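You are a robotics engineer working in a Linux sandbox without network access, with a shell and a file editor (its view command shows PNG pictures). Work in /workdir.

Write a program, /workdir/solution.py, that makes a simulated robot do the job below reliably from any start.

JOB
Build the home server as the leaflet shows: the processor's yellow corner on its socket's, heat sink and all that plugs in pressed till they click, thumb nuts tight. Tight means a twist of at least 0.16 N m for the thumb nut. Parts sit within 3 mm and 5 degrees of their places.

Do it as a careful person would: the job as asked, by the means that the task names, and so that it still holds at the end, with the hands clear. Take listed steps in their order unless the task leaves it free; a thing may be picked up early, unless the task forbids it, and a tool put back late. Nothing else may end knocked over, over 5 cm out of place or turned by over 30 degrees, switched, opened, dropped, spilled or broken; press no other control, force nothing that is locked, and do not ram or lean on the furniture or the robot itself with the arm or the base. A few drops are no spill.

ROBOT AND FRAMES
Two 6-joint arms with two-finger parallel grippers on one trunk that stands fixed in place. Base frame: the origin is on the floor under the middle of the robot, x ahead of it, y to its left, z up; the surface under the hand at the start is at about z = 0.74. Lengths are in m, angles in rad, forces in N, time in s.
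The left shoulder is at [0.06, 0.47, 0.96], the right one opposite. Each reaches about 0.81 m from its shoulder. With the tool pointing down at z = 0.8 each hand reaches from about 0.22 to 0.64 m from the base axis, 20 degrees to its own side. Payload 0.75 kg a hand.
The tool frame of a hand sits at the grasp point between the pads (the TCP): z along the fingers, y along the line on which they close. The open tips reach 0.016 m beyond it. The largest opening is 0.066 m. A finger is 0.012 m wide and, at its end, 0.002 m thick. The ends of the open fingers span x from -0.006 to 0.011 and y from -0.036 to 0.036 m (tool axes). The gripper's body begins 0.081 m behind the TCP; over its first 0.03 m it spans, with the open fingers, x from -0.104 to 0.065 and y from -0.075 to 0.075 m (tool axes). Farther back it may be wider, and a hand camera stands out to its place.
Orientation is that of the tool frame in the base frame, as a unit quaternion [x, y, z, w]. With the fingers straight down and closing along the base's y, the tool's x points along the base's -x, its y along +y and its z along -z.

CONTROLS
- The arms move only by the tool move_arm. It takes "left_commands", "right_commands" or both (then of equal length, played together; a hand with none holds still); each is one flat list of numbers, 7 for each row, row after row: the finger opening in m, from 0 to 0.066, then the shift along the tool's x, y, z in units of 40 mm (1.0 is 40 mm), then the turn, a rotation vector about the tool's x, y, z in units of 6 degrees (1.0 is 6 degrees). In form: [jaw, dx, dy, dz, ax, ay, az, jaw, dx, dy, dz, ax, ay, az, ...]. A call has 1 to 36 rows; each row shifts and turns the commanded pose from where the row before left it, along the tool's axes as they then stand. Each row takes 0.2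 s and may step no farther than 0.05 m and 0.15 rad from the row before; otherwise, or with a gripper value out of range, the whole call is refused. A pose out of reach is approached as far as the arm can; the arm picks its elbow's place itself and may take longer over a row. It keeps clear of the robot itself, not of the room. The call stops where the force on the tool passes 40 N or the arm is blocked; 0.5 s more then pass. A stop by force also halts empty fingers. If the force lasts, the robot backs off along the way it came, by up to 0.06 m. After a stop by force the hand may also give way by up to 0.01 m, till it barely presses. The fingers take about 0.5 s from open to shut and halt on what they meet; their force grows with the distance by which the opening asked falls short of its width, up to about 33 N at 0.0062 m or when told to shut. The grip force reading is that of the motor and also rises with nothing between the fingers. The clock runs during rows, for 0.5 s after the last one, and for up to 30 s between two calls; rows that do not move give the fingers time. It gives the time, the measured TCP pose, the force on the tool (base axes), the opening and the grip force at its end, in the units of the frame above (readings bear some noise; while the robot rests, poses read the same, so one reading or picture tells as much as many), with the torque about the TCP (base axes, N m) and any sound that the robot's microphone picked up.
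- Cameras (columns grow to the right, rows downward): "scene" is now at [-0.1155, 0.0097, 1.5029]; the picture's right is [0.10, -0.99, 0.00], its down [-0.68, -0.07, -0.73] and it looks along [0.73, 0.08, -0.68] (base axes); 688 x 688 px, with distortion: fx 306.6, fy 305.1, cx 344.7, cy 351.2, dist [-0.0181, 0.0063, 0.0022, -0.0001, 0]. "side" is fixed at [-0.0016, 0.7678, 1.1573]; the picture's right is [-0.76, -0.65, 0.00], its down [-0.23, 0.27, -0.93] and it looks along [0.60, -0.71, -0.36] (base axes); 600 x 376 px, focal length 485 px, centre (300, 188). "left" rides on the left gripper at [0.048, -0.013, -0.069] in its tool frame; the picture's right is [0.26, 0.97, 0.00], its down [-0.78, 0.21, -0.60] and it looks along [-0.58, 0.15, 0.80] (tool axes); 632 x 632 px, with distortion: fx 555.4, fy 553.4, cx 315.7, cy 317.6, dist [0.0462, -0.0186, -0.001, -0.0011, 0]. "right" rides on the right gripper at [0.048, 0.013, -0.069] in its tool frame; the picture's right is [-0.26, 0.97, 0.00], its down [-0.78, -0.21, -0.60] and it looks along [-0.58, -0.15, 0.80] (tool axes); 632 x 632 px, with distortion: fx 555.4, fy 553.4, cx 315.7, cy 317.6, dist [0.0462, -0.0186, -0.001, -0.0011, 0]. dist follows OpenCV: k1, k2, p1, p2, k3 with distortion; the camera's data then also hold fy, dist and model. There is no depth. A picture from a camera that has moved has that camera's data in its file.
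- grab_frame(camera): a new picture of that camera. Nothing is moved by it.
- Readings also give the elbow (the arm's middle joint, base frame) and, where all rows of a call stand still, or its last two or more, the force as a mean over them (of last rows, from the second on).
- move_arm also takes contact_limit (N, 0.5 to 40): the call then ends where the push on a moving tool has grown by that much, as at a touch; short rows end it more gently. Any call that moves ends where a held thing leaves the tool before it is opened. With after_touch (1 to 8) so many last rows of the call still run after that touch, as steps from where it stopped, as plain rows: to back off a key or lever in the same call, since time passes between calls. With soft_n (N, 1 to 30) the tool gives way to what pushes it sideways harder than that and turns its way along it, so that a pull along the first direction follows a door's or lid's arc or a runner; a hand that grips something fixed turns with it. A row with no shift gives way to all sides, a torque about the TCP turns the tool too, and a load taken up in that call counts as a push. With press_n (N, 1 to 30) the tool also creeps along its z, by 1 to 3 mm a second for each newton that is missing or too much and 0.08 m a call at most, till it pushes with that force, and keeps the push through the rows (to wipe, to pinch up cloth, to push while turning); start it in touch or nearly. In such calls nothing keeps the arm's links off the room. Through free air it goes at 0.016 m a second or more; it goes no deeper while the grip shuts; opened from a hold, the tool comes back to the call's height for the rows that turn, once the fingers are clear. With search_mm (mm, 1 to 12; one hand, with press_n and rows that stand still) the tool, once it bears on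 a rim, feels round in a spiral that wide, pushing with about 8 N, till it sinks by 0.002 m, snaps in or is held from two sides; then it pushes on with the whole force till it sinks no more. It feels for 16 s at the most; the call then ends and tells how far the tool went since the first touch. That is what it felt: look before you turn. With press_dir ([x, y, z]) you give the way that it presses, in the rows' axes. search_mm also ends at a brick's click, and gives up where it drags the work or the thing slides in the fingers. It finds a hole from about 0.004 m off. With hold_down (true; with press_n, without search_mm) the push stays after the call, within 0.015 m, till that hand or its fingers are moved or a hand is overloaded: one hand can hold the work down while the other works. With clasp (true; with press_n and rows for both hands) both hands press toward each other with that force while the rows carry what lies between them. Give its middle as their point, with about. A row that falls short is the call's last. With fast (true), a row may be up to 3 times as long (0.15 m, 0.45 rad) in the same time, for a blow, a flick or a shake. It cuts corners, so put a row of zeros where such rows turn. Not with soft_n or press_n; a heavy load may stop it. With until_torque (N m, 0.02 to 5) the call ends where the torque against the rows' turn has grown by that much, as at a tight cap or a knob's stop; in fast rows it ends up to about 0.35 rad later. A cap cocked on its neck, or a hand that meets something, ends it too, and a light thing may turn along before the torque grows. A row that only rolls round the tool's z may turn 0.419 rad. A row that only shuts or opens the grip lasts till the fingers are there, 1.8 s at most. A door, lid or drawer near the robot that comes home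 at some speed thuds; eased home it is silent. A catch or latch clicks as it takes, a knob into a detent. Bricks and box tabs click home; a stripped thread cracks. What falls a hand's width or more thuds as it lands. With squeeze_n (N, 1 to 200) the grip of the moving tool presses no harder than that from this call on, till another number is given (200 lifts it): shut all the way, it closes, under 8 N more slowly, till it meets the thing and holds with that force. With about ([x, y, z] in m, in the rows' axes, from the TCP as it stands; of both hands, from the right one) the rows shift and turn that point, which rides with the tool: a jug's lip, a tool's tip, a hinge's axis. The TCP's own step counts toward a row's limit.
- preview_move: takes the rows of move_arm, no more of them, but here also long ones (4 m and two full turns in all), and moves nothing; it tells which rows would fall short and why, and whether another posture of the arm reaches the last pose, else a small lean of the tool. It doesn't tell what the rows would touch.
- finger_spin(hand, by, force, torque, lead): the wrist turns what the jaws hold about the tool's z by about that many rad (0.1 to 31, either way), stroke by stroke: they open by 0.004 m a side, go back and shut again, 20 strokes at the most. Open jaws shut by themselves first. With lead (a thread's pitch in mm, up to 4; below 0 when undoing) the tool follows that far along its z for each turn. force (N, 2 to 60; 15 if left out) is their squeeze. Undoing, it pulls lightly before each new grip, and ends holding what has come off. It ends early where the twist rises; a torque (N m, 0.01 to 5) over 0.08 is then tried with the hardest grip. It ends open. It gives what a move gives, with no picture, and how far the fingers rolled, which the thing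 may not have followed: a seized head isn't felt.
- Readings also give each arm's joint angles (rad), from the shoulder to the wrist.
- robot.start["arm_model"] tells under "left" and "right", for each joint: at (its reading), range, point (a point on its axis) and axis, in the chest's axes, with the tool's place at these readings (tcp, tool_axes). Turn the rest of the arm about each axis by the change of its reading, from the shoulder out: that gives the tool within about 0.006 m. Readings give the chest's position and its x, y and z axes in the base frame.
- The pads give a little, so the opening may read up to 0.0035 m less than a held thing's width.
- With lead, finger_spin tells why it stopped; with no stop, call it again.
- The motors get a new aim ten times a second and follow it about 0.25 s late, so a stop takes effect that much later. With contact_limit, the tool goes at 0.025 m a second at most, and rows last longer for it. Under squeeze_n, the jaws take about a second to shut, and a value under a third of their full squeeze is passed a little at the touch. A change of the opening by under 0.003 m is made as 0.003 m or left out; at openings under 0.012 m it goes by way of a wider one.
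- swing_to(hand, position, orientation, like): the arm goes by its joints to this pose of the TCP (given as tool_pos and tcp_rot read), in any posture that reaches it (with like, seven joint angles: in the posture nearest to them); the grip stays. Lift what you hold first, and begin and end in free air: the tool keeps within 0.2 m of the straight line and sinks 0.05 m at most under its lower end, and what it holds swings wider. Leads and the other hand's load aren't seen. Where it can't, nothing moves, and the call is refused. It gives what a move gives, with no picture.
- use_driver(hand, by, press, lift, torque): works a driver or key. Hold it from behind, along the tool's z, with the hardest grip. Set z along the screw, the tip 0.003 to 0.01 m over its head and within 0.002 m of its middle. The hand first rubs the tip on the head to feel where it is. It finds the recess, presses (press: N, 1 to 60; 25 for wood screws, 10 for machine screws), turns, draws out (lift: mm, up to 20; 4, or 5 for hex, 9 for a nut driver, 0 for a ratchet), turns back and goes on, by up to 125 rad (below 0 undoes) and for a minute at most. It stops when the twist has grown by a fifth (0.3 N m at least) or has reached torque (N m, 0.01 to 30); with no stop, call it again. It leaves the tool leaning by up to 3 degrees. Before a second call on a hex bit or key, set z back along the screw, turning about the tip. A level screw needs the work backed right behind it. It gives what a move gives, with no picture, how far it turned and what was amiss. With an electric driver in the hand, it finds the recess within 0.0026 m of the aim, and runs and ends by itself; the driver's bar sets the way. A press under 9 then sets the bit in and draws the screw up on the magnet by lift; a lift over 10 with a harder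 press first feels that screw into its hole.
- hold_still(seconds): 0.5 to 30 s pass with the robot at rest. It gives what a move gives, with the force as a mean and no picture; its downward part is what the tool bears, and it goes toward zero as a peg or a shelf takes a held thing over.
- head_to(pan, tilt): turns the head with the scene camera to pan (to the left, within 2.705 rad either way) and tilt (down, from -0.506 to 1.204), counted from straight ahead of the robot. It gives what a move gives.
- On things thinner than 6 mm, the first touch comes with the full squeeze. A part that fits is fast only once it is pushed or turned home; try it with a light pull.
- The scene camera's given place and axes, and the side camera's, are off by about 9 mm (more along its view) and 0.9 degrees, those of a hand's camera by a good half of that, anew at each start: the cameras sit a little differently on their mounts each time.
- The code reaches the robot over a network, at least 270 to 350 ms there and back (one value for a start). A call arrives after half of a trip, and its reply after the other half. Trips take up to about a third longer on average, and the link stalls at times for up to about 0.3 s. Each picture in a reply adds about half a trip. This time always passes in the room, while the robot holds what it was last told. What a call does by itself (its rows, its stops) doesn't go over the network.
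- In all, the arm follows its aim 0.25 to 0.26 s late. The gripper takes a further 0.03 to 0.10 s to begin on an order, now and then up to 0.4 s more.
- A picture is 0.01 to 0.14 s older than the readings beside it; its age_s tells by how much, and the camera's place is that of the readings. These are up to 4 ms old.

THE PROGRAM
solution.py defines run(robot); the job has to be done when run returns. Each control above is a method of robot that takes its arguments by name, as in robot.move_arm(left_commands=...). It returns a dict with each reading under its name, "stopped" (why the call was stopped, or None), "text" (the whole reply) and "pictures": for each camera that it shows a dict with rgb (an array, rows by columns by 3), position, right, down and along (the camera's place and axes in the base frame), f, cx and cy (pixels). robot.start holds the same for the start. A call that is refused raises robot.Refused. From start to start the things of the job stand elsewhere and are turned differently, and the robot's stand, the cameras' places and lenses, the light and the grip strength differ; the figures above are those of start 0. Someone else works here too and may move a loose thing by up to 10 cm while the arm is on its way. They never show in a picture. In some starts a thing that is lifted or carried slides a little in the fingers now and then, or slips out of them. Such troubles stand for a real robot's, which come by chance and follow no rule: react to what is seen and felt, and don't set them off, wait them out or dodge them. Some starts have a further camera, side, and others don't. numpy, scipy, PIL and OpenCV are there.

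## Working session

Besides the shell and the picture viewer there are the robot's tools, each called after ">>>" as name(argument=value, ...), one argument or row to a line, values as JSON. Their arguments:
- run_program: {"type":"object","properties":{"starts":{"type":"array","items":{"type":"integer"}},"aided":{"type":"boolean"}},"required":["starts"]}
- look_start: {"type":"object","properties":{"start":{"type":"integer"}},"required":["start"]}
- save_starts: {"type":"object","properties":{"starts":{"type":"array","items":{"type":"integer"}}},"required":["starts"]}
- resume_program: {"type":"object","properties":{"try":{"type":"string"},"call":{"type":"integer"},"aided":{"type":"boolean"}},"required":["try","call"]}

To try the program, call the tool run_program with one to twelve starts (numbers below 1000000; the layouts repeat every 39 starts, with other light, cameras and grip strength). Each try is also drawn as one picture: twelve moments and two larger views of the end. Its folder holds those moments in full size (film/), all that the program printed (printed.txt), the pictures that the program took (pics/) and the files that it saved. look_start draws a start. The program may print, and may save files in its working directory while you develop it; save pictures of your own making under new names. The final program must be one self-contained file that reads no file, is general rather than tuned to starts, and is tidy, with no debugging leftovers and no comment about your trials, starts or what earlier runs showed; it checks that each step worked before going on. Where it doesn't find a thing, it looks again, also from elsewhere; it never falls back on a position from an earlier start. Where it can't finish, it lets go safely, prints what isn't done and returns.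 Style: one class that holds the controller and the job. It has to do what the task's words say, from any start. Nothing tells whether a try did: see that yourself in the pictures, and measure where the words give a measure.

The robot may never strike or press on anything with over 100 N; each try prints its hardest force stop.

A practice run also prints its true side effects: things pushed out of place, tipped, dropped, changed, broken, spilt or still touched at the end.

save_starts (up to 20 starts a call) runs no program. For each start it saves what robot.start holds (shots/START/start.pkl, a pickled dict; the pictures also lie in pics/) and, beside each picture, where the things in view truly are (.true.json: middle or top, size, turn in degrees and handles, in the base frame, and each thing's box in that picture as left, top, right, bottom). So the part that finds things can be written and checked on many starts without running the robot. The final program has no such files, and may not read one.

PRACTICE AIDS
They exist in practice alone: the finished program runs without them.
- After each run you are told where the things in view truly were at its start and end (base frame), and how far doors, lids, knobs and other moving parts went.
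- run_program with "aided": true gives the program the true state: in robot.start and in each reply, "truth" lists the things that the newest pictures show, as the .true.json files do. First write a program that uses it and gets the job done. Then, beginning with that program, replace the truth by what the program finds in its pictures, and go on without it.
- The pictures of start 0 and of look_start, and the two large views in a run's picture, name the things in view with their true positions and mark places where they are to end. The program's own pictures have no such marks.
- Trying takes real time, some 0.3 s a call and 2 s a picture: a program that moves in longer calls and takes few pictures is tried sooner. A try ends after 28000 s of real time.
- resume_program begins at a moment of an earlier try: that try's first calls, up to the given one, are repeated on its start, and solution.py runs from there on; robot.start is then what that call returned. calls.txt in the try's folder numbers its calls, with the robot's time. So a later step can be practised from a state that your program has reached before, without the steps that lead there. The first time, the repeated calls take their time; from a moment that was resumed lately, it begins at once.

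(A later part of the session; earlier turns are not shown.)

```bash
cd /workdir && cat src/55_stage.py
```

```text
    # ------------------------------------------------------------ finding the things

    def overview(self):
        """Finds the chassis and the two trays beside it in a picture from the head; gives that picture."""
        for attempt, (pan, tilt) in enumerate(((0, 0), (0, 0.85), (0.2, 0.7), (-0.2, 0.95))):
            for side in SIDES:
                self.park(side, 0.36 + 0.05 * attempt)
            if attempt:
                self.call("head_to", pan=pan, tilt=tilt)
            for name in ("scene camera", "chassis", *TRAYS):
                self.value.pop(name, None)
                self.parent[name] = None
            pic = self.look("scene")
            if self.hunt(pic, "chassis", lying(0.47, 0, 0), 0.22) and all(
                    self.hunt(pic, tray, lying(0.47, self.where("chassis")[1, 3] + aside, 0), 0.2)
                    for tray, aside in zip(TRAYS, (0.28, -0.28))):
                return pic
        raise Trouble("the chassis and its trays are not in sight")

    def near_edge(self, pic):
        """Where the bright table top begins in front of the robot."""
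        ahead, aside = np.arange(0.15, 0.5, 0.002), np.arange(-0.4, 0.4, 0.01)
        points = np.stack(np.broadcast_arrays(ahead[:, None], aside, TABLE_Z), -1)
        uv = pixels(pic, carry(inv(self.where(pic["camera"])), points)).astype(np.float32)
        blue = np.percentile(cv2.remap(smooth(pic, 1.0), uv, None, cv2.INTER_LINEAR)[..., 2], 70, axis=1)
        return ahead[np.argmax(blue > 0.75 * blue.max())]

    def survey(self):
        """Finds the things and the table's edge, and lets each hand learn its errors by looking at them."""
        self.parent.update({name: part["on"] for name, part in PARTS.items()})
        self.nested = set(PARTS) - {"clear cover"}
        pic = self.overview()
        for name, part in PARTS.items():
            self.believe(name, spot(part["home"]), spread_of((0.4, 0.4, 0.2, 0.2, 0.2, 0.4)), part["on"])
        for side, tray, inward in zip(SIDES, TRAYS, (-DEG, DEG)):
            for distance, heading, tilt in ((0.34, 20, 0), (0.25, -80, 0), (0.25, 110, 0), (0.25, 30, 35)):
                if self.vantage(side, self.where(tray)[:3, 3] + 0.03 * UP, distance, heading * inward, tilt * DEG):
                    self.locate(self.look(side), tray)
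            self.find(side, "chassis")
            self.learn_friction(side)
            self.park(side)
        self.find("right", "clear cover")
        self.table_edge = self.near_edge(pic)
        self.home = {name: self.where(name) for name in ("chassis", *TRAYS)}

    def find(self, side, name):
        """Looks for a thing from above, and from other sides if need be, till it is found."""
        place, support, kind = self.where(name)[:3, 3], self.parent[name], kind_of(name)
        outward = place - self.chain[side]["point"][1]
        distance, least = {"chassis": (0.33, 0.4), "cover": (0.38, 0.62)}.get(kind, (0.27, 0.4))
        doubts = [spread_of((s, s, 0, 0, 0, s / 2)) for s in (0.5, 6)]
        for turn, tilt in ((0, 0), (60, 10), (-60, 10)):
            if self.vantage(side, place + 0.02 * UP, distance, np.arctan2(*outward[1::-1]) + turn * DEG, tilt * DEG):
                pic = self.look(side)
                if support:
                    self.locate(pic, support, 0.3)
                share = self.see(pic, name, doubts, least)
                if share > 0.65 or self.hunt(pic, name, self.where(name), 0.14, max(share + 0.1, 0.5)) or share:
                    return
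        raise Trouble(f"the {name} is not to be found")

    # ------------------------------------------------------------ sliding the chassis and the trays

    def holds_on(self, side, name, path, opening):
        """The ways for a hand to hold a thing: how many poses of its path each can follow, a merit, and the grip."""
        riders = [part for part in PARTS if self.parent[part] == name]
        room, passing = (self.clearance(side, points[points[:, 2] > TABLE_Z + 0.015], opening)
                         for points in (self.obstacles(), self.obstacles(ignore=[name, *riders])))
        options = []
        for grip, cost in handles_of(name):
            eases = []
            for pose in path:
                angles = self.solve(side, pose @ grip)
                if angles is None or ease_of(self.chain[side], angles) < 0.15:
                    break
                eases.append(ease_of(self.chain[side], angles))
            approach = [path[0] @ grip @ frame((0, 0, -back)) for back in (0, 0.025, 0.05)]
            merit = self.merit(side, approach, room) if eases else 0
            if merit > 0:
                count = next((k for k in range(len(eases)) if passing(path[k] @ grip) < 0.004), len(eases))
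                options.append((count, merit + min(eases) - cost, grip))
        return options

    def choose_holds(self, sides, name, path, opening):
        """Grips for one hand, or for two that keep apart, and how many poses of the path they can follow."""
        hand = hand_blocks("left", opening)
        boxes, points = bounds(hand), skin(hand, 15)
        teams = itertools.product(*(self.holds_on(side, name, path, opening) for side in sides))
        for team in sorted(teams, key=lambda team: (-min(hold[0] for hold in team), -sum(hold[1] for hold in team))):
            count, grips = min(hold[0] for hold in team), [hold[2] for hold in team]
            if count < min(3, len(path)):
                break
            spans = [(pose @ grips[0] - pose @ grips[-1])[1, 3] for pose in path[:count]]
            left, right = path[0] @ grips[0], path[0] @ grips[-1]
            if len(sides) == 1 or (min(spans) > 0.1 and room_around(boxes, left, carry(right, points)) >= 0.03):
                return count, dict(zip(sides, grips))
        raise Trouble(f"the {name} cannot be taken hold of")

    def haul(self, sides, path):
        """Leads what the hands hold along a path, learning on the way how hard each must pull; ends at a snag."""
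        grips = {side: inv(path[0]) @ self.where(side) for side in sides}
        pulls = {side: np.zeros(3) for side in sides}
        for k, pose in enumerate(path[1:] + path[-1:] * 4, 2):
            postures = {side: self.solve(side, pose @ grips[side]) for side in sides}
            if any(angles is None for angles in postures.values()):
                return
            aims = {side: [self.aims_for(side, [postures[side]])[0] + self.strain(side, PINCH, pulls[side])]
                    for side in sides}
            if self.play(aims, step=0.007, still=0)["stopped"] or min(self.gap[side] for side in sides) < 0.001:
                return
            misses = {side: (carry(pose @ grips[side], PINCH) - carry(self.where(side), PINCH))[:2] for side in sides}
            worst = max(norm(miss) for miss in misses.values())
            if (k >= len(path) and worst < 0.004) or worst > 0.032:
                return
            for side, miss in misses.items():
                give = jacobian(self.chain[side], self.true_angles(side))[:2]
                more = 0.8 * np.linalg.solve(give / STIFFNESS @ give.T, miss)
                pull = pulls[side][:2] + more * min(1, 6 / max(norm(more), 1))
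                pulls[side][:2] = pull * min(1, 20 / max(norm(pull), 1))

    def footing(self, sides):
        """A level frame that goes along with what these hands hold."""
        tools = [self.where(side) for side in sides]
        points = np.array([carry(tool, PINCH) for tool in tools])
        across = points[0] - points[1] if len(sides) == 2 else tools[0][:3, 1]
        return lying(*points.mean(0)[:2], np.arctan2(across[1], across[0]))

    def shove(self, name, *goals):
        """Slides the chassis with both hands, or a tray with one, by way of these poses."""
        sides = SIDES if name == "chassis" else (SIDES[TRAYS.index(name)],)
        path = [self.where(name)]
        for start, goal in itertools.pairwise((path[0], *goals)):
            span = apart(goal, start)
            count = int((norm(span[:2]) + 0.13 * abs(span[5])) / 0.018) + 1
            path += [between(start, goal, k / count) for k in range(1, count + 1)]
        opening = 0.032 if name == "chassis" else 0.014
        for side in SIDES:
            self.park(side)
        count, grips = self.choose_holds(sides, name, path, opening)
        for side in sides:
            self.reach_for(side, name, grips[side], opening)
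        for side in sides:
            self.set_jaw(side, 0)
        before = inv(self.footing(sides)) @ self.where(name)
        self.haul(sides, path[:count])
        for side in sides:
            self.relax(side)
        self.value[name] = self.footing(sides) @ before
        self.loosen(name, spread_of((3, 3, 0, 0, 0, 1.5)))
        for side in sides:
            self.set_jaw(side, opening)
            self.back_off(side)
        for side in sides[::-1]:
            self.park(side)
        self.locate(self.look("scene"), name, 0.3)

    def slide(self, name, goal, within, turn=np.pi):
        """Shoves a thing till it is within this distance and turn of goal."""
        for _ in range(5):
            miss = apart(goal, self.where(name))
            if norm(miss[:2]) < within and abs(miss[5]) < turn:
                return
            self.shove(name, goal)
        raise Trouble(f"the {name} does not slide into place")

    def make_room(self, low, high):
        """Slides the trays outward till the table is clear from y = low to y = high."""
        for name, sign, limit in zip(TRAYS, (1, -1), (high, low)):
            for _ in range(3):
                tray = self.where(name)
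                need = sign * (limit - inner_rim(tray, sign))
                if need < 0.006:
                    break
                way = [shifted(tray, (0, sign * (need + 0.006), 0))]
                if name == "cover tray":
                    self.straighten_cover()
                    if self.home[name][1, 3] - way[0][1, 3] > 0.02:
                        # Out at the table's end the tray only passes along the front, clear of what stands behind.
                        nearer = (min(0, self.table_edge + 0.1 - tray[0, 3]), 0, 0)
                        way = [shifted(tray, nearer), shifted(way[0], nearer)]
                self.shove(name, *way)

    def straighten_cover(self):
        """Lays a cover that hangs over its tray's rim back in the middle."""
        name, home = "clear cover", spot(PARTS["clear cover"]["home"])
        off = untwist(inv(home) @ self.value[name])
        if self.parent[name] == "cover tray" and norm(off[:2]) + 0.1 * abs(wrap(off[5], np.pi)) > 0.018:
            self.park("left")
            self.fetch("right", name, "cover tray", home)
            self.set_down("right", name)

    def spare_reach(self, name, chassis):
        """How much farther off a part's seat could be for its hand, with the chassis at this pose."""
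        kind = kind_of(name)
        place = carry(chassis, np.array(PARTS[name]["seat"]) * MM * (kind in REACH))
        return REACH.get(kind, 0.556) - norm((place - self.chain[hand_for(name)]["point"][1])[:2])

    def work_place(self, names, ahead, margin):
        """The pose for the chassis at which the first of these parts, and most after it, are in reach."""
        def worth(place):
            spares = [self.spare_reach(name, place) for name in names]
            served = len(list(itertools.takewhile(lambda spare: spare >= margin, spares)))
            return served, min(spares[0], margin), -abs(place[1, 3] - self.home["chassis"][1, 3])

        height = self.where("chassis")[2, 3]
        return max((lying(ahead, y, -np.pi / 2, height) for y in np.arange(-0.1, 0.14, 0.003)), key=worth)

    def turn_chassis(self, work):
        """Turns the chassis round, well back from the table's edge and clear of the trays."""
        aside = max(inner_rim(self.where("cover tray"), -1) + 0.158, work[1, 3] - 0.035)
        pivot = (max(0.4, self.table_edge + 0.15), aside, work[2, 3])
        self.make_room(min(work[1, 3] - 0.124, aside - 0.158), max(work[1, 3] + 0.124, aside + 0.158))
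        self.slide("chassis", frame(pivot, self.where("chassis")[:3, :3]), 0.012)
        self.slide("chassis", frame(pivot, work[:3, :3]), 0.03, 15 * DEG)

    def stage(self, names):
        """Stands the chassis square on the table where the first of these parts is in reach."""
        ahead = max(0.365, self.table_edge + 0.1)
        for attempt in range(6):
            chassis = self.where("chassis")
            askew, beyond = abs(wrap(yaw_of(chassis) + np.pi / 2)), chassis[0, 3] - ahead
            if askew < 7 * DEG and -0.015 < beyond < 0.025 and self.spare_reach(names[0], chassis) > 0:
                return
            work = self.work_place(names, ahead, 0.008 + 0.003 * attempt)
            if askew > 22 * DEG:
                self.turn_chassis(work)
            self.make_room(work[1, 3] - 0.124, work[1, 3] + 0.124)
            self.shove("chassis", work)
        raise Trouble("the chassis does not slide into place")

    def tidy_up(self):
        """Slides the trays back to where they stood, with the server between them."""
        astray = [name for name in TRAYS if norm(apart(self.home[name], self.where(name))[:2]) > 0.03]
        rims = [inner_rim(self.home[name], sign) for name, sign in zip(TRAYS, (1, -1))]
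        chassis = self.where("chassis")
        if astray and not rims[1] + 0.11 < chassis[1, 3] < rims[0] - 0.11:
            self.slide("chassis", shifted(chassis, (0, np.mean(rims) - chassis[1, 3], 0)), 0.02)
        for name, sign, rim in zip(TRAYS, (1, -1), rims):
            if name in astray:
                short = max(0, sign * (self.where("chassis")[1, 3] - rim) + 0.124)
                goal, tray = shifted(self.home[name], (0, sign * short, 0)), self.where(name)
                self.shove(name, shifted(goal, (tray[0, 3] - goal[0, 3], 0, 0)), goal)
                self.slide(name, goal, 0.018, 15 * DEG)
```

```bash
cd /workdir && cat src/60_parts.py
```

```text
    # ------------------------------------------------------------ taking a part

    def merit(self, side, poses, room):
        """How well the tool can pass through these poses; below 0 if it cannot."""
        postures = [self.solve(side, pose) for pose in poses]
        if any(angles is None for angles in postures):
            return -9.0
        ease = min(ease_of(self.chain[side], angles) for angles in postures)
        twisted = max(0.1 * abs(angles[3]) + 0.02 * abs(angles[5]) for angles in postures)
        space = min(room(pose) for pose in poses)
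        return min(ease, 0.7) - twisted + min(space, 0.012) / 0.012 if space > 0.002 else space / 0.004 - 1.5

    def choose_grip(self, side, name, place):
        """The best grip for taking a part to place: its merit, the grip, its width, and the place, turned to suit."""
        kind, entry = kind_of(name), PARTS[name]["entry"] * MM
        points = self.obstacles(ignore=(name,))
        if kind == "processor":
            points = points[points[:, 2] > TABLE_Z + 0.027]
        rises = (0.04, entry / 2, entry + 0.024) if kind == "tube" else (0, entry / 2, entry + 0.012)
        start, options = self.where(name), []
        for grip, width, cost in grips_of(name, name in self.nested):
            room = self.clearance(side, points, width + 0.009)
            taking = [(self.merit(side, (pose, raised(pose, 0.03), pose @ frame((0, 0, -0.04))), room), turn)
                      for turn in turns_of(name) for pose in [start @ turn @ grip]]
            putting = [(self.merit(side, [raised(place @ turn @ grip, rise) for rise in rises], room), turn)
                       for turn in turns_of(name)]
            (take, first), (put, second) = (max(ways, key=lambda way: way[0]) for ways in (taking, putting))
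            options.append((min(take, put) + 0.2 * max(take, put) - cost, min(take, put),
                            first @ grip, width, place @ second @ inv(first)))
        return max(options, key=lambda option: option[0])[1:]

    def reach_for(self, side, name, grip, opening):
        """Takes the open fingers round a thing, after a last look at it from just short of there."""
        kind = kind_of(name)
        standoffs = [self.where(name) @ grip @ frame((0, 0, -back)) for back in (0.06, 0.05, 0.04)]
        self.jaw[side] = opening
        self.travel(side, next((pose for pose in standoffs if self.solve(side, pose) is not None), standoffs[-1]))
        pic = self.look(side)
        shares = [self.see(pic, self.parent[name] or name, [spread_of((1.5, 1.5, 0, 0, 0, 0.4))], 0.35)]
        if name in PARTS:
            shares.append(self.see(pic, name, [spread_of((s, s, 0, 0, 0, s)) for s in (0.3, 3)]))
        if shares[-1] < PLAINLY.get(kind, 0) and name not in self.sought:
            raise Trouble(f"the {name} is not where it was")
        if name == "processor" and not self.mark_agrees(pic):
            raise Trouble("the processor's yellow corner is not where it was")
        goal = self.where(name) @ grip
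        self.settle(side, goal @ frame((0, 0, -0.032)), within=2 * MM, height=4 * MM)
        fine = kind in (*TRAYS, "processor", "nut")
        self.glide(side, raised(goal, fine * 0.003))
        if not self.settle(side, goal, within=1.5 * MM, height=0.7 * MM if fine else 2 * MM):
            raise Trouble(f"the fingers do not get round the {name}")

    def back_off(self, side, by=0.05):
        """Draws the open fingers straight back."""
        tool = self.where(side)
        path = self.straight(side, tool @ frame((0, 0, -by))) or self.lifted(side, tool, tool[2, 3] + by)
        self.drive(side, path, step=0.015)

    def play_in_hand(self, name, sigmas):
        to_part = adjoint(inv(self.value[name]))
        return to_part @ spread_of(sigmas) @ to_part.T

    def fetch(self, side, name, support, place):
        """Takes hold of a part with a grip that also suits the place on a support that it is bound for."""
        merit, grip, width, goal = self.choose_grip(side, name, self.where(support) @ place)
        if merit < -2:
            raise Trouble(f"the {side} hand has no good grip on the {name}")
        self.bound[name] = support, inv(self.where(support)) @ goal
        self.reach_for(side, name, grip, width + 0.012)
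        self.set_jaw(side, 0)
        if not abs(self.gap[side] - width) < 0.0024:
            self.set_jaw(side, width + 0.012)
            raise Trouble(f"the fingers missed the {name}")
        # The pads centre and square the part, but leave it free to slide between them.
        error = untwist(inv(self.where(side)) @ self.where(name) @ grip) * [1, 0, 1, 0, 1, 0]
        self.believe(name, twist(error) @ inv(grip), 0, side)
        self.loosen(name, self.play_in_hand(name, (0.7, 0.3, 0.7, 0.4, 0.6, 0.6)))
        self.nested.discard(name)
        self.held[side] = name
        if not self.entered(name):
            self.lift(side, 0.028, step=0.008)
            self.check_hold(side)

    def still_holds(self, side):
        name = self.held[side]
        return self.gap[side] > max(min(PARTS[name]["size"][:2]) * MM * (name != "clear cover") - 0.005, 0.0015)

    def check_hold(self, side):
        if not self.still_holds(side):
            raise Trouble(f"the {self.held[side]} has slipped out of the fingers")

    # ------------------------------------------------------------ putting it in its place

    def goal_of(self, name):
        support, place = self.bound[name]
        return self.where(support) @ place

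    def tool_for(self, name, rise):
        """The tool's pose that has the held part this high over its goal."""
        return raised(self.goal_of(name), rise) @ inv(self.value[name])

    def rise_of(self, name):
        return self.where(name)[2, 3] - self.goal_of(name)[2, 3]

    def overhang(self, name):
        """How far the fingertips reach below a held part."""
        return 0.017 - self.value[name][2, 3]

    def entered(self, name):
        """Whether a part has got into its guides or onto its post."""
        off = carry(inv(self.where("chassis") @ spot(PARTS[name]["seat"])), self.where(name)[:3, 3])
        return norm(off[:2]) < (7 if kind_of(name) == "tube" else 4) * MM and off[2] < (PARTS[name]["entry"] - 2) * MM

    def watch(self, side, name, turn=0):
        """Takes the idle hand to where its camera sees, from the side, how a part goes in."""
        kind, inward = kind_of(name), -1 if side == "left" else 1
        if kind in REACH:
            distance, heading, tilt = {"tube": (0.3, 50, 25), "cover": (0.36, 60, 20), "nut": (0.32, 90, 40)}[kind]
            target = carry(self.where("chassis"), np.array([*PARTS[name]["seat"][:2], 125]) * MM)
        else:
            distance, heading, tilt = 0.42, 90, 30
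            target = self.where("chassis")[:3, 3] + 0.06 * UP
        if not self.vantage(side, target, distance, inward * (heading + turn) * DEG, tilt * DEG):
            raise Trouble(f"the {side} hand finds no place to watch from")

    def hover(self, name):
        """The tool's pose from which a held part is lined up; a nut must not hide its post, and a tube may slide."""
        return self.tool_for(name, (PARTS[name]["entry"] + {"nut": 30, "tube": 26}.get(kind_of(name), 14)) * MM)

    def suit_goal(self, side, name):
        """Turns a held part's goal to suit the way it lies in the fingers; tells whether the hand gets there."""
        support, place = self.bound[name]
        options = []
        for turn in turns_of(name):
            self.bound[name] = support, place @ turn
            poses = [between(self.tool_for(name, 0), self.hover(name), share) for share in
                     ((0.3, 1) if support == "chassis" else (0, 0.3))]
            options.append((self.merit(side, poses, lambda pose: 1), place @ turn))
        merit, place = max(options, key=lambda option: option[0])
        self.bound[name] = support, place
        return merit > 0

    def carry_over(self, side, name):
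        """Brings a held part to just over its seat, with the other hand watching."""
        if kind_of(name) in REACH:
            self.travel(side, self.hover(name))
            self.watch(other(side), name, 75 * (kind_of(name) == "tube"))
        elif norm(apart(self.hover(name), self.where(side))[:2]) > 0.02:
            over = self.lifted(side, self.hover(name), self.tool_for(name, 0.145)[2, 3])[-1]
            self.travel(side, forward(self.chain[side], over + self.value[f"{side} joints"]), over)
        self.check_hold(side)
        if not self.locate(self.look(other(side)), "chassis", 0.3):
            raise Trouble("the chassis is not where it was")
        if norm(apart(self.hover(name), self.where(side))[:3]) > 0.02:
            self.travel(side, self.hover(name))

    def sight(self, side, name):
        """Finds out by eye how a held part lies in the fingers, and where its seat is; gives the share of it seen."""
        kind = kind_of(name)
        eye = side if kind in ("processor", "heat sink", "nut") else other(side)
        self.check_hold(side)
        for camera in (eye,) if kind == "tube" else dict.fromkeys((side, eye)):
            pic = self.look(camera)
            self.see(pic, "chassis", least=0.33)
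        return self.see_in_hand(pic, name)

    def see_in_hand(self, pic, name):
        slides = [self.play_in_hand(name, (s, 0.05, s, 0.05, t, 0.05)) for s, t in ((0.2, 0.2), (3, 3), (8, 5))]
        return self.see(pic, name, slides, enough=0.92)

    def line_up(self, side, name, turns):
        """Puts a held part just over its seat; a tube's end is looked at from two sides."""
        for turn, rise, within in zip(turns, (0.006, 0.003), (1.5 * MM, 0.7 * MM)):
            if kind_of(name) == "tube":
                self.watch(other(side), name, turn)
            if self.sight(side, name) > 0.6 or turn == turns[-1]:
                rise += max(PARTS[name]["entry"] * MM, self.overhang(name))
                near = self.settle(side, self.tool_for(name, rise), self.value[name][:3, 3], within, 2 * MM)
        if not near:
            raise Trouble(f"the {name} cannot be lined up")

    def push(self, side, name, force, wiggle=0.0, by=0.002):
        """Pushes a held part down its way, with a circling side force of wiggle (N) to free it."""
        forces = [np.array([wiggle * np.cos(a), wiggle * np.sin(a), -force]) for a in np.arange(9) * np.pi / 2]
        self.bear(side, self.tool_for(name, self.rise_of(name) - by), self.value[name][:3, 3],
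                  (forces if wiggle else []) + [-force * UP], guided=kind_of(name) not in ("tube", "nut"))

    def enter(self, side, name):
        """Lines a held part up and feels it into its guides or onto its post."""
        kind, entry = kind_of(name), PARTS[name]["entry"] * MM
        for turns in ((75, 0), (0, 75), (75, 20), (20, 95)):
            self.line_up(side, name, turns)
            inside = max(entry - 0.003, 0.002, self.overhang(name) + 0.002) + 0.0015 * (kind == "nut")
            self.bear(side, self.tool_for(name, max(entry - 0.004, self.overhang(name))), self.value[name][:3, 3],
                      [0 * UP], step=0.004)
            # A tube would swivel in the fingers if it were rubbed about on its post.
            for wiggle in (0,) if kind == "tube" else (0, 2):
                if self.rise_of(name) > inside:
                    self.push(side, name, 4, wiggle)
            if kind in PLUGS and inside < self.rise_of(name) < entry - 0.0013:
                self.push(side, name, 9, 2)
            if kind == "tube" and self.rise_of(name) <= inside:
                self.glide(side, self.tool_for(name, entry - 0.015), step=0.008, free=False)
                self.sight(side, name)
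            aside = norm(apart(self.goal_of(name), self.where(name))[:2])
            if self.rise_of(name) <= inside and aside < (0.0012 if self.overhang(name) > 0.002 else 0.004):
                return
            self.draw_out(side, name)
        raise Trouble(f"the {name} does not go in")

    def draw_out(self, side, name):
        """Lifts a held part that has missed its seat, and may have shifted in the fingers, clear of it."""
        self.relax(side)
        self.lift(side, apart(self.hover(name), self.where(side))[2], step=0.008)
        self.loosen(name, self.play_in_hand(name, (1, 0.3, 1, 0.5, 1.5, 0.5)))

    def press_home(self, side, name):
        """Pushes a held part straight down, ever harder till it clicks, and then once more."""
        for _ in range(4):
            if self.rise_of(name) > 0.009:
                self.push(side, name, 3, by=min(self.rise_of(name) - 0.004, 0.015))
        for force, wiggle in ((10, 0), (18, 0), (25, 0), (25, 3), (31, 0), (31, 0)):
            self.push(side, name, force, wiggle)
            if wiggle and "snap" in self.heard:
                # A part that was jogged out of its catch may have dropped back in unheard.
                self.heard += "snap"
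            if self.has_clicked():
                self.push(side, name, min(force + 5, 28))
                return
        if name == "boot stick":
            self.draw_out(side, name)
            raise Trouble(f"the {name} has missed its port")

    def has_clicked(self):
        """Whether a click has been heard, and no pop of a catch letting go since."""
        return self.heard.rfind("snap") > self.heard.rfind("pop")

    def run_down(self, side, name):
        """Leads a held tube down its post as far as there is room for the hand."""
        hand, points = bounds(hand_blocks(side, self.gap[side] + 0.009)), self.in_way_of(side)
        rise = 0.05
        while rise > 0.006 and self.solve(side, self.tool_for(name, rise - 0.005)) is not None and room_around(
                hand, self.tool_for(name, rise - 0.005), points) > 0.005:
            rise -= 0.005
        self.glide(side, self.tool_for(name, rise), step=0.01, free=False)

    def let_go(self, side, name):
        """Opens the fingers round a part that has got to its goal."""
        support, place = self.bound[name]
        kind = kind_of(name)
        rise = 0 if kind in ("tube", "processor") else max(0.0, self.rise_of(name))
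        if kind != "processor":
            self.relax(side, 4 * self.has_clicked())
        self.set_jaw(side, self.gap[side] + {"card": 11, "tube": 11 if support == "chassis" else 24}.get(kind, 9) * MM)
        self.held[side] = None
        self.believe(name, raised(place, rise), spread_of((1, 1, 2, 1, 1, 1)), support)

    def set_down(self, side, name):
        """Stands a held part on the flat place that it is bound for."""
        self.travel(side, self.tool_for(name, 0.018))
        self.check_hold(side)
        pic = self.look(side)
        self.see(pic, self.bound[name][0], least=0.33)
        if kind_of(name) != "tube":
            self.see_in_hand(pic, name)
        self.settle(side, self.tool_for(name, 0.006), self.value[name][:3, 3], 2 * MM, 2.5 * MM)
        self.push(side, name, 2, by=self.rise_of(name))
        self.let_go(side, name)
        self.believe(name, self.bound[name][1], spread_of((2, 2, 0.5, 0.3, 0.3, 2)), self.bound[name][0])
        self.lift(side, 0.035)

    def sits(self, camera, name):
        """Looks whether a part is in its seat; a tube that is on its post drops all the way."""
        pic = self.look(camera)
        self.see(pic, "chassis", least=0.33)
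        seen = self.see(pic, name, (0.0, spread_of((2, 2, 3, 3, 3, 3))), 0.33)
        off = untwist(inv(self.goal_of(name)) @ self.where(name)) / UNITS
        if name == "processor":
            return seen > 0 and np.abs(off[:3]).max() < 1.7 and norm(off[3:5]) < 1.5 and self.mark_agrees(pic)
        within, height = {"cover": (4.5, 4.5), "tube": (3, 7)}.get(kind_of(name), (2.7, 2.7))
        return seen > 0 and norm(off[:2]) < within and abs(off[2]) < height and norm(off[3:5]) < 4.5

    def put_back(self, side, name):
        """Stands a held part on its tray again."""
        self.bound[name] = PARTS[name]["on"], spot(PARTS[name]["home"])
        self.suit_goal(side, name)
        self.set_down(side, name)
```

```bash
cd /workdir && cat src/70_job.py; cat devtail.py
```

```text
    # ------------------------------------------------------------ the thumb nuts

    def roll(self, side, opening, angle, step=0.41, **options):
        """Sets the fingers, then rolls the tool about its own axis to an angle, counted clockwise from mid-range."""
        way = np.sign(self.chain[side]["axis"][5] @ self.chain[side]["tool"][:3, 2])
        self.jaw[side] = opening
        by = angle - way * self.aim[side][5]
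        count = int(abs(by) / step) + 1
        rows = [opening, 0, 0, 0, 0, 0, 0] + [opening, 0, 0, 0, 0, 0, by / count / (6 * DEG)] * count
        reply = self.call("move_arm", **{f"{side}_commands": rows}, **options)
        self.aim[side] = np.r_[self.aim[side][:5], way * angle]
        if reply["stopped"]:
            self.aim[side] = self.angles[side] + self.sag[side]
        self.asked[side] = np.r_[self.asked[side][:5], self.angles[side][5]]
        return reply

    def centre_on(self, side, name, aside=0.0012):
        """Puts the open fingers evenly round a nut on its post, which then lies aside of the tool's axis."""
        axes = rot("z", yaw_of(self.where(side) @ frame(axes=DOWN))) @ DOWN
        goal = frame(self.goal_of(name)[:3, 3] + 0.0215 * UP, axes) @ frame((-aside, 0, 0))
        self.settle(side, goal, within=1.3 * MM, lean=3 * DEG)
        if self.trend[side][LIFTING].any():
            # With their commands still leading, shoulder and elbow would creep on while the wrist rolls.
            self.trend[side] = np.where(LIFTING, 0, self.trend[side])
            at_rest = self.angles[side] + self.sag[side] + self.strain(side, PINCH, -UP)
            self.play({side: [np.where(LIFTING, at_rest, self.aim[side])]}, step=0.02, still=0)

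    def twist_of(self, side, name, angle):
        """The torque that a nut bears: what a short turn takes with it in the fingers, less what it takes without."""
        self.set_jaw(side, NUT_OPENING)
        self.see(self.look(other(side)), "chassis", [spread_of((1.5, 1.5, 0, 0, 0, 0.5))], 0.33)
        self.centre_on(side, name)
        self.roll(side, NUT_OPENING, angle - 0.2)
        self.centre_on(side, name, PINCH[0])
        idle = self.roll(side, NUT_OPENING, angle, 0.08)[f"{side}_moment"][2]
        torque = self.roll(side, 0, angle + 0.34, 0.08)[f"{side}_moment"][2] - idle
        if self.gap[side] < 0.018:
            raise Trouble(f"the {name} is not on its post")
        return torque

    def tighten(self, side, name, twists):
        """Gives a nut that has stopped a few short, hard turns; tells by the twists so far whether it is tight."""
        for angle in (-0.34, -0.17, 0.0):
            twists.append(self.twist_of(side, name, angle))
            if twists[-1] > 1.35 * TIGHT or sum(torque > TIGHT for torque in twists) > 1:
                return True
            if max(twists) < TIGHT / 2:
                break
        return False

    def screw_down(self, side, name):
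        """Turns a nut down its post, stroke by stroke, till it is tight; as it seats, the fingers may roll off it."""
        brisk, twists = min(4, self.rise_of(name) / MM - 1.5), []
        if self.where(side)[2, 2] > -np.cos(5 * DEG):
            self.set_jaw(side, NUT_OPENING)
            self.centre_on(side, name)
        for stroke in range(13):
            self.roll(side, NUT_OPENING, -2.8)
            self.centre_on(side, name)
            stopped = self.roll(side, 0, 2.8, 0.41 if stroke < brisk else 0.17, until_torque=0.15)["stopped"]
            if (stopped or self.gap[side] < 0.0215) and self.tighten(side, name, twists):
                self.set_jaw(side, NUT_OPENING)
                self.believe(name, self.bound[name][1], spread_of((0.4, 0.4, 2, 0.5, 0.5, 1)), "chassis")
                return
        raise Trouble(f"the {name} does not get tight")

    def pass_over(self, name):
        """Lays a nut on the front of the cover, where the right hand can take it."""
        if not self.held["left"]:
            self.park("right")
            across = np.clip(self.where("chassis")[1, 3] / MM, -60, 60)
            self.fetch("left", name, "chassis", spot((across, -70, 130)))
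        self.set_down("left", name)

    # ------------------------------------------------------------ the job

    def fit(self, name):
        """Takes a part from wherever it is to its seat and makes it fast."""
        side, kind = hand_for(name), kind_of(name)
        if kind == "nut" and side == "right" and self.parent[name] not in ("chassis", side):
            self.pass_over(name)
        if kind in REACH:
            self.park(other(side))
        else:
            self.watch(other(side), name)
        if self.held[side] and not self.entered(name) and not self.suit_goal(side, name) and kind == "tube":
            self.put_back(side, name)
        if not self.held[side]:
            self.fetch(side, name, "chassis", spot(PARTS[name]["seat"]))
        if not self.entered(name):
            self.heard = ""
            self.carry_over(side, name)
            self.enter(side, name)
        elif kind in REACH:
            self.watch(other(side), name)
        if kind == "tube":
            self.run_down(side, name)
        elif kind == "cover":
            self.push(side, name, 3, by=self.rise_of(name))
            self.push(side, name, 6)
        elif kind == "nut":
            self.push(side, name, 3, 1.5)
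        elif kind in PLUGS:
            self.press_home(side, name)
        tool = self.where(side)
        self.let_go(side, name)
        if kind == "nut":
            self.screw_down(side, name)
        self.lift(side, 0.042, start=None if kind == "nut" else tool)
        seated = self.sits(side if kind == "processor" else other(side), name)
        if kind in PLUGS and not self.has_clicked():
            raise Trouble(f"the {name} has not clicked")
        if not (seated or self.has_clicked() or self.sits(side, name)):
            raise Trouble(f"the {name} does not sit in its place")
        self.believe(name, spot(PARTS[name]["seat"]), spread_of((0.4, 0.4, 0.2, 0.2, 0.2, 0.4)), "chassis")
        self.fitted.add(name)
        self.nested.update({name} - {"clear cover"})

    def lose(self, side):
        """Notes that a part has left the fingers; it is expected on whatever was under it."""
        name, self.held[side] = self.held[side], None
        part = PARTS[name]
        on_chassis, on_tray = (inv(self.where(support)) @ self.where(name) for support in ("chassis", part["on"]))
        if norm(on_chassis[:2, 3] - spot(part["seat"])[:2, 3]) < 0.005:
            support, place = "chassis", spot(part["seat"])
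        elif "clear cover" in self.fitted and (np.abs(on_chassis[:2, 3]) < (0.115, 0.095)).all():
            support, place = "chassis", lying(*on_chassis[:2, 3], 0, part["seat"][2] * MM)
        elif norm(on_tray[:2, 3] - spot(part["home"])[:2, 3]) < 0.01:
            support, place = part["on"], lying(*on_tray[:2, 3], yaw_of(on_tray), part["home"][2] * MM)
        else:
            support, place = part["on"], lying(*on_tray[:2, 3], yaw_of(on_tray), 0.003)
        self.believe(name, place, spread_of((2, 2, 2.5, 1, 1, 2)), support)

    def withdraw(self, side):
        """Takes a hand up and away from whatever it touches."""
        self.relax(side)
        name = self.held[side]
        if name and not self.still_holds(side):
            self.lose(side)
        elif name and self.entered(name):
            self.let_go(side, name)
        if not self.held[side] and self.jaw[side] == 0:
            self.set_jaw(side, self.gap[side] + 0.012)
        if self.where(side)[2, 3] < TABLE_Z + 0.22:
            if self.held[side]:
                self.lift(side, 0.05)
            else:
                self.back_off(side)

    def regroup(self, name):
        """Gets the hands free after a mishap and finds the chassis and a part anew."""
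        for side in SIDES:
            self.withdraw(side)
        for side in SIDES:
            self.park(side)
        self.locate(self.look("scene"), "chassis", 0.3)
        self.find("right" if self.held["left"] else "left", "chassis")
        self.sought = {"chassis"}
        if name and name not in self.held.values():
            side = hand_for(name) if self.parent[name] == "chassis" else SIDES[TRAYS.index(self.parent[name])]
            self.park(other(side))
            self.find(side, name)
            self.sought.add(name)

    def persist(self, step, name=None):
        """Does a step of the job; after a mishap it looks again and takes the step up from there."""
        self.sought = set()
        for attempt in range(7):
            try:
                if attempt:
                    self.regroup(name)
                return step()
            except Trouble as trouble:
                print(f"Trouble: {trouble}")
        raise Trouble(f"the {name} could not be fitted" if name else "the trays could not be put back")

    def install(self, names):
        if not any(self.held.values()):
            self.stage(names)
        self.fit(names[0])

    def give_up(self):
        """Lays down whatever the hands hold and takes them clear."""
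        for side in SIDES:
            try:
                self.withdraw(side)
                if self.held[side]:
                    self.put_back(side, self.held[side])
                self.park(side)
            except (Trouble, self.robot.Refused) as trouble:
                print(f"The {side} hand could not be cleared: {trouble}")

    def build(self):
        names = [name for name in PARTS if name not in self.fitted]
        try:
            self.survey()
            while names:
                self.persist(lambda: self.install(names), names[0])
                names.pop(0)
            self.persist(self.tidy_up)
            for side in SIDES:
                self.park(side)
            print("The server is built.")
        except (Trouble, self.robot.Refused) as trouble:
            self.give_up()
            print(f"Stopped: {trouble}. Not done: {', '.join(names) or 'tidying up'}.")


def run(robot):
    ServerBuilder(robot).build()
import pickle, time, sys, traceback
sys.path.insert(0,'/workdir')
np.set_printoptions(suppress=True,precision=1,linewidth=200)
def mm(v): return np.array2string(np.asarray(v)/UNITS[:len(v)],precision=1,floatmode='fixed').replace('\n','')
LOG=open('dev.txt','w',buffering=1)
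_print=print
def print(*a,**k):
    _print(*a,file=LOG)
    if k.get('loud',True): _print(*a)
class Spy:
    def __init__(s,r): s.r=r; s.start=r.start; s.Refused=r.Refused; s.n=0; s.truth=r.start.get('truth'); s.log=[]; s.t=0; s.spent={}
    def __getattr__(s,k):
        f=getattr(s.r,k)
        def g(**a):
            s.n+=1; t0=time.time(); r=f(**a); s.spent[k]=s.spent.get(k,0)+time.time()-t0
            if r.get('truth'): s.truth=r['truth']
            if 't' in r: s.t=r['t']
            s.last={x:y for x,y in r.items() if x not in('pictures','truth')}
            s.log.append((k,a,s.last))
            if r.get('stopped'): print('   !call',s.n,k,r['stopped'][:130],loud='torque' not in r['stopped'])
            if r.get('heard'): print('   !heard',s.n,str(r['heard'])[:100],loud='snap' not in str(r['heard']))
            return r
        return g
class Dev(ServerBuilder):
    keep=True
    def __init__(s,robot):
        s.np=0; s.t0=time.time(); s.pic=None
        if 'RESUME' in globals() and robot.start['t']>1:
            s.robot=Spy(robot); st,n,s.robot.start=pickle.load(open(RESUME,'rb')); s.__dict__.update(st); s.robot.n=n; s.cache={}; s.note(robot.start)
        else: super().__init__(Spy(robot))
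    def mark(s,tag=''):
        pickle.dump((s.state(),s.robot.n,{k:v for k,v in s.robot.start.items() if k!='pictures'}),open('c%03d.pkl'%s.robot.n,'wb')); s.say('MARK',tag)
    def say(s,*a,loud=False): print('[%d t%.0f r%.0f]'%(s.robot.n,s.robot.t,time.time()-s.t0),*a,loud=loud)
    def state(s): return {k:v for k,v in s.__dict__.items() if k not in('robot','cache','pic','t0','stand_')}
    def look(s,camera):
        pic=super().look(camera); s.np+=1; pic['n']=s.np
        pic['show']=(255*(pic['rgb']/255.)**0.65).astype(np.uint8)
        if s.keep:
            st=s.state(); st['cov']=st['cov'].astype(np.float32); st.pop('stand')
            pickle.dump(({**{k:v for k,v in pic.items() if k not in('show','rgb','hidden')},'jpg':cv2.imencode('.jpg',pic['rgb'],[1,97])[1],'hid':cv2.imencode('.png',pic['hidden'])[1] if 'hidden' in pic else None},st,s.robot.truth),open('p%03d.pkl'%s.np,'wb'))
        cv2.imwrite('o%03d.jpg'%s.np,pic['show'][:,:,::-1],[1,80])
        return pic
    def match(s,pic,name,extra=0.0):
        f=super().match(pic,name,extra)
        s.say(' pic',pic['n'],pic['camera'][:5],name,'share %.2f count %d'%(f['share'],f['count']),'move',mm(f['move']))
        return f
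    def accept(s,f):
        super().accept(f); pic=s.pic
        if 'edges' in f:
            for (u,v),h in zip(pixels(pic,carry(f['pose'],f['edges']['points'])),f['hit']): cv2.circle(pic['show'],(int(u*16),int(v*16)),12,(0,255,255) if h>0.4 else (255,0,0),-1,cv2.LINE_AA,4)
            cv2.imwrite('o%03d.jpg'%pic['n'],pic['show'][:,:,::-1],[1,80])
    def see(s,pic,*a,**k): s.pic=pic; return super().see(pic,*a,**k)
    def hunt(s,pic,name,*a,**k):
        s.pic=pic; old=s.where(name) if name in s.value else None; r=super().hunt(pic,name,*a,**k)
        s.say('HUNT',pic['n'],name,r,mm(apart(s.where(name),old)) if r and old is not None else '',loud=bool(r and old is not None and norm(apart(s.where(name),old)[:2])>0.012)); return r
    def settle(s,side,goal,*a,**k):
        n=s.robot.n; e=apart(goal,s.where(side)); r=super().settle(side,goal,*a,**k)
        s.say(' settle',s.robot.n-n,mm(e),'->',mm(apart(goal,s.where(side))))
        return r
    def bear(s,side,pose,point,force,**k):
        r=super().bear(side,pose,point,force,**k); force=force[0]
        s.say(' bear',np.asarray(force),'F',np.array(r.get(side+'_mean force')),s.rel(s.held[side]) if s.held[side] else mm(apart(s.where(side),pose)),'gap %.1f'%(s.gap[side]*1e3))
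        return r
    def route(s,*a):
        r=super().route(*a)
        if r[0]>0.2: s.say(' TRAVEL risk %.2f'%r[0])
        return r
    def strain(s,side,point,force):
        if point is PINCH: s.say('  haul',side,'pull',force[:2],'F',s.force[side],'gap %.1f'%(s.gap[side]*1e3),'at',mm(carry(s.where(side),PINCH)))
        return super().strain(side,point,force)
    def choose_holds(s,sides,name,path,o):
        c,g=super().choose_holds(sides,name,path,o); s.say('HOLD',name,c,'of',len(path),*['%s %s tilt %.0f'%(x,mm(T[:3,3]),np.arccos(-T[2,2])/DEG) for x,T in g.items()],'goal',mm(path[-1][:2,3]),'%.1f'%(yaw_of(path[-1])/DEG)); return c,g
    def choose_grip(s,side,name,place):
        r=super().choose_grip(side,name,place); s.say('GRIP',side,name,'merit %.2f'%r[0],mm(r[1][:3,3]),'tilt %.0f'%(np.arccos(-r[1][2,2])/DEG)); return r
    def shove(s,name,*goal):
        s.mark('shove '+name); super().shove(name,*goal); s.pos(name)
    def install(s,names):
        s.mark('install '+names[0]); super().install(names); s.tr(names[0])
    def tidy_up(s): s.mark('tidy'); super().tidy_up()
    def regroup(s,name): s.say('REGROUP',name,loud=True); s.mark('regroup'); super().regroup(name)
    def survey(s):
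        if not s.home: super().survey()
        s.say('edge %.3f'%s.table_edge); s.pos('chassis','parts tray','cover tray','clear cover'); s.calib()
    def sits(s,camera,name):
        r=super().sits(camera,name); s.say('SITS',name,r,s.rel(name)); return r
    def screw_down(s,side,name): s.mark('screw '+name); super().screw_down(side,name)
    def roll(s,side,opening,angle,*a,**k):
        r=super().roll(side,opening,angle,*a,**k)
        s.say(' roll jaw %.0f to %.2f q6 %.3f Mz %.2f gap %.1f'%(opening*1e3,angle,s.angles[side][5],r[side+'_moment'][2],s.gap[side]*1e3),'stop' if r['stopped'] else ''); return r
    def twist_of(s,side,name,a):
        r=super().twist_of(side,name,a); s.say('TWIST %.2f'%r,name); return r
    def pos(s,*names):
        for n in names: T=s.where(n); s.say('POS',n,mm(T[:3,3]),'yaw %.1f tilt %.1f'%(yaw_of(T)/DEG,np.arccos(min(T[2,2],1))/DEG))
    def calib(s):
        for side in SIDES:
            sd=np.sqrt(np.diag(s.cov)); s.say(side,'joints',s.value[side+' joints']/DEG,'sd',np.round(sd[s.index[side+' joints']]/DEG,2).tolist(),'eye',mm(s.value[side+' camera'][:3,3]))
    def rel(s,name): return mm(untwist(inv(s.goal_of(name))@s.where(name)))
    def tr(s,name):
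        T=s.robot.truth or []; ch=[t for t in T if t['name']=='server chassis']
        for t in T:
            if t['name'] in name and ch: s.say('   truth',t['name'],t['yaw'],t['tilt'],'in chassis',mm(carry(inv(lying(*ch[0]['centre'][:2],ch[0]['yaw']*DEG)),t['centre'])))
    def end(s): pickle.dump(s.robot.log,open('log.pkl','wb')); s.say('end',{k:int(v) for k,v in s.robot.spent.items()},'cpu %.0f'%time.process_time(),loud=True)
def run(robot):
    print(time.ctime(),loud=False); d=Dev(robot)
    try: experiment(d)
    except Exception: print(traceback.format_exc())
    d.end()
```

```bash
cd /workdir && cat pr.sh; awk -F'[][ ]' '{print}' runs/040_start156/dev.txt | sed -n '/MARK install far right thumb/,/REGROUP/p' | cut -c1-170 | head -90; echo; grep -n -i "slip\|slid\|drop" runs/040_start156/printed.txt | head
```

```text
#!/bin/bash
# pr.sh RUN START [from-pattern] [exclude-pattern]
d=/workdir/runs/$(printf %03d $1)_start$2; f=$d/dev.txt; [ -f $f ] || f=$d/printed.txt
sed -n "/${3:-.}/,\$p" $f | grep -Ev "${4:-zzzz}" | sed 's/ sd \[[^]]*\]//; s/  */ /g; s/\[ /[/g; s/ t[0-9]* r[0-9]*\]/]/; s/ share//; s/ count / /' | cut -c1-150
[637 t1422 r1518] MARK install far right thumb nut
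[638 t1428 r1521] GRIP left far right thumb nut merit 0.95 [ 0.0  0.0 19.0] tilt 0
[640 t1432 r1524]  pic 137 left  parts tray share 0.69 count 139 move [-0.3 -0.1 -0.1  0.0  0.0  0.1]
[640 t1432 r1524]  pic 137 left  far right thumb nut share 0.74 count 70 move [0.0 0.0 0.0 0.0 0.0 0.0]
[641 t1434 r1525]  settle 1 [ -1.9  -1.3 -30.0   0.3   0.3   0.2] -> [-0.6 -0.9 -1.4  0.5 -0.0 -0.4]
[643 t1438 r1527]  settle 1 [ 3.0  1.6 -1.2 -0.2 -0.1  0.2] -> [-0.2  0.6  0.2 -0.6  0.9 -0.2]
[647 t1449 r1539]  pic 138 left  chassis share 0.52 count 225 move [ 0.3 -0.3  0.1  0.0 -0.0  0.0]
[647 t1449 r1539]  pic 138 left  far right thumb nut share 0.67 count 45 move [ 0.2 -0.1 -0.3 -0.1 -0.0  0.0]
[647 t1449 r1539]  pic 138 left  far right thumb nut share 0.68 count 45 move [ 0.2 -0.1 -0.4 -0.2  0.1  0.0]
[647 t1449 r1539]  pic 138 left  far right thumb nut share 0.69 count 46 move [ 0.2 -0.1 -0.4 -0.1  0.1  0.0]
[648 t1452 r1541]  settle 1 [ 1.3  2.0 -8.9 -0.0 -0.7  0.4] -> [-0.3 -0.2  0.2 -0.4 -0.1  0.4]
[649 t1454 r1543]  bear [-0. -0. -2.] F [ 4.5 -7.8  8.3] [-1.2 -1.1 -0.4 -0.2  0.2 -0.4] gap 23.8
[653 t1462 r1549] GRIP right far right thumb nut merit 0.72 [ 0.0  0.0 19.0] tilt 0
[655 t1467 r1553]  pic 139 right chassis share 0.41 count 182 move [-1.1 -1.4  0.7 -0.0  0.1 -0.0]
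[655 t1467 r1553]  pic 139 right far right thumb nut share 0.75 count 69 move [-1.1 -0.8  0.2 -0.0  0.0 -0.0]
[657 t1471 r1555]  settle 2 [ -3.0   3.8 -15.8   1.2  -0.5   0.7] -> [ 1.6  0.0  1.0 -0.4 -0.9 -0.1]
[663 t1480 r1559]  settle 5 [-0.6 -0.2 -3.2 -0.3 -0.0 -0.1] -> [ 0.2 -1.1 -0.6  0.0 -0.0 -0.2]
[668 t1493 r1570]  pic 140 left  chassis share 0.75 count 147 move [ 0.7  0.9 -0.1  0.0  0.0 -0.0]
[669 t1493 r1573]  pic 141 right chassis share 0.45 count 87 move [ 0.9 -2.2 -0.7 -0.2 -0.1 -0.2]
[669 t1493 r1573]  pic 141 right far right thumb nut share 0.72 count 46 move [-0.5 -0.1  0.4 -0.0  0.1 -0.0]
[669 t1493 r1573]  pic 141 right far right thumb nut share 0.72 count 46 move [-0.5 -0.1  0.4 -0.0  0.1 -0.0]
[669 t1493 r1573]  pic 141 right far right thumb nut share 0.73 count 46 move [-0.5 -0.1  0.4 -0.0  0.1 -0.0]
[671 t1499 r1576]  settle 2 [ -0.8  -0.7 -26.7   0.1  -0.1  -0.0] -> [ 0.1 -0.5  0.4 -0.4  0.3  0.1]
[672 t1499 r1578]  pic 142 right chassis share 0.46 count 74 move [ 0.3 -1.1 -0.7 -0.1 -0.1 -0.0]
[672 t1499 r1578]  pic 142 right far right thumb nut share 0.75 count 48 move [ 0.0 -0.0  0.0 -0.0 -0.0 -0.0]
[672 t1499 r1578]  pic 142 right far right thumb nut share 0.78 count 51 move [ 0.0 -0.0  0.1 -0.0 -0.1 -0.0]
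[672 t1499 r1578]  pic 142 right far right thumb nut share 0.78 count 51 move [ 0.1 -0.0  0.1 -0.0 -0.1 -0.0]
[674 t1503 r1581]  settle 2 [ 0.9  0.4 -3.0 -0.2  0.1  0.0] -> [ 0.5  0.6  0.3 -0.3  0.4  0.0]
[675 t1505 r1583]  bear [0. 0. 0.] F [15.1 13.4  0.2] [-0.8 -0.0  8.2 -0.1  0.9 -0.0] gap 22.7
[676 t1509 r1589]  bear [ 1.5  0.  -3. ] F [-2.2 -2.6 -1.2] [-0.6  3.7  9.5 -0.0  0.9 -0.4] gap 22.7
   !heard 678 thud
[678 t1512 r1591] MARK screw far right thumb nut
[679 t1516 r1593]  roll jaw 37 to -2.80 q6 -2.782 Mz -0.15 gap 36.7 
[684 t1524 r1596]  settle 5 [-4.0  2.9 -4.9 -0.4  0.8 -0.0] -> [-0.2 -0.0  0.8 -0.1  0.3 -0.0]
[684 t1524 r1596]   haul right pull [-0. -0.] F [-3.5 -4.1  2.3] gap 36.7 at [480.3 -89.8 882.2]
[686 t1531 r1608]  roll jaw 0 to 2.80 q6 2.787 Mz 0.14 gap 5.3 
[688 t1533 r1613]  pic 143 left  chassis share 0.81 count 152 move [ 2.5 -1.2 -0.3 -0.0  0.0 -1.3]
[689 t1535 r1614]  settle 1 [-2.0 -2.1 -0.2  0.5 -0.2 -0.0] -> [ 0.8 -1.0  0.7  1.0 -0.7 -0.0]
[690 t1538 r1615]  roll jaw 37 to -0.54 q6 -0.531 Mz -0.12 gap 37.1 
[693 t1543 r1617]  settle 3 [ 3.6  3.0 -1.9  1.1 -1.0  0.0] -> [ 0.4  0.2  1.3  0.6 -0.3 -0.0]
[693 t1543 r1617]   haul right pull [-0. -0.] F [-12.  -13.2  -0.6] gap 37.1 at [475.1 -94.9 881.7]
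[695 t1546 r1619]  roll jaw 37 to -0.34 q6 -0.349 Mz 0.09 gap 37.1 
[696 t1548 r1623]  roll jaw 0 to 0.00 q6 -0.009 Mz 0.11 gap 5.3 
Trouble: the far right thumb nut is not on its post
[696 t1548 r1623] REGROUP far right thumb nut
```

```bash
cd /workdir && sed -n '/edge/,/REGROUP/p' runs/040_start160/dev.txt | cut -c1-190 | head -70
```

```text
[35 t124 r307] edge 0.244
[35 t124 r307] POS chassis [463.7  86.4 739.5] yaw -85.5 tilt 0.0
[35 t124 r307] POS parts tray [430.6 366.1 740.6] yaw -86.7 tilt 0.0
[35 t124 r307] POS cover tray [ 449.2 -181.9  740.2] yaw -90.0 tilt 0.0
[35 t124 r307] POS clear cover [ 409.2 -181.9  758.2] yaw -90.0 tilt 0.2
[35 t124 r307] left joints [-1.3 -0.  -0.4  3.6  1.2  2. ] sd [0.1, 0.16, 0.23, 0.07, 0.15, 0.58] eye [ 52.8 -13.7 -76.3]
[35 t124 r307] right joints [ 0.   0.   0.1 -0.   0.6 -1.5] sd [0.1, 0.19, 0.24, 0.07, 0.13, 0.58] eye [ 49.1  11.7 -69.7]
[35 t124 r307] MARK install processor
[35 t124 r308] MARK shove cover tray
[37 t130 r318] HOLD cover tray 7 of 10 right [128.2  78.8  23.3] tilt 15 goal [ 344.0 -219.0] -90.0
[39 t134 r322]  pic 13 right cover tray share 0.90 count 24 move [-1.1 -1.2 -0.1 -0.0 -0.0 -0.1]
[43 t142 r324]  settle 4 [ 15.7   3.4 -16.5   0.7  -1.8   0.2] -> [-0.3  0.3 -0.1 -0.2  0.2  0.1]
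[45 t145 r325]  settle 1 [-0.2  0.1 -2.3 -0.0  0.1 -0.1] -> [-0.4 -0.0 -0.2  0.0  0.1 -0.1]
[46 t146 r326]   haul right pull [0. 0.] F [-9.2 -2.7  2.7] gap 3.6 at [ 526.6 -309.2  755.2]
[47 t148 r328]   haul right pull [-1.7  0.2] F [ 14.5   4.2 -10.8] gap 3.6 at [ 513.8 -312.8  759.6]
[48 t149 r330]   haul right pull [-2.4  0.2] F [12.1  2.5 -9.7] gap 3.6 at [ 493.3 -309.9  760.3]
[49 t151 r331]   haul right pull [-2.8  0.1] F [ 11.7   3.3 -10.4] gap 3.6 at [ 474.9 -308.8  759.5]
[50 t152 r333]   haul right pull [-3.1 -0. ] F [ 12.7   4.4 -10. ] gap 3.6 at [ 457.4 -309.0  759.4]
[51 t154 r334]   haul right pull [-3.4 -0.2] F [ 10.5   3.5 -10.5] gap 3.6 at [ 439.5 -308.4  758.8]
[57 t163 r340]  pic 14 scene cover tray share 0.80 count 511 move [ 0.4  2.3  0.7 -0.0 -0.0 -0.8]
[57 t163 r340] POS cover tray [ 347.3 -178.9  740.2] yaw -92.1 tilt 0.0
[57 t163 r340] MARK shove cover tray
Trouble: the cover tray cannot be taken hold of
[57 t163 r342] REGROUP processor
```

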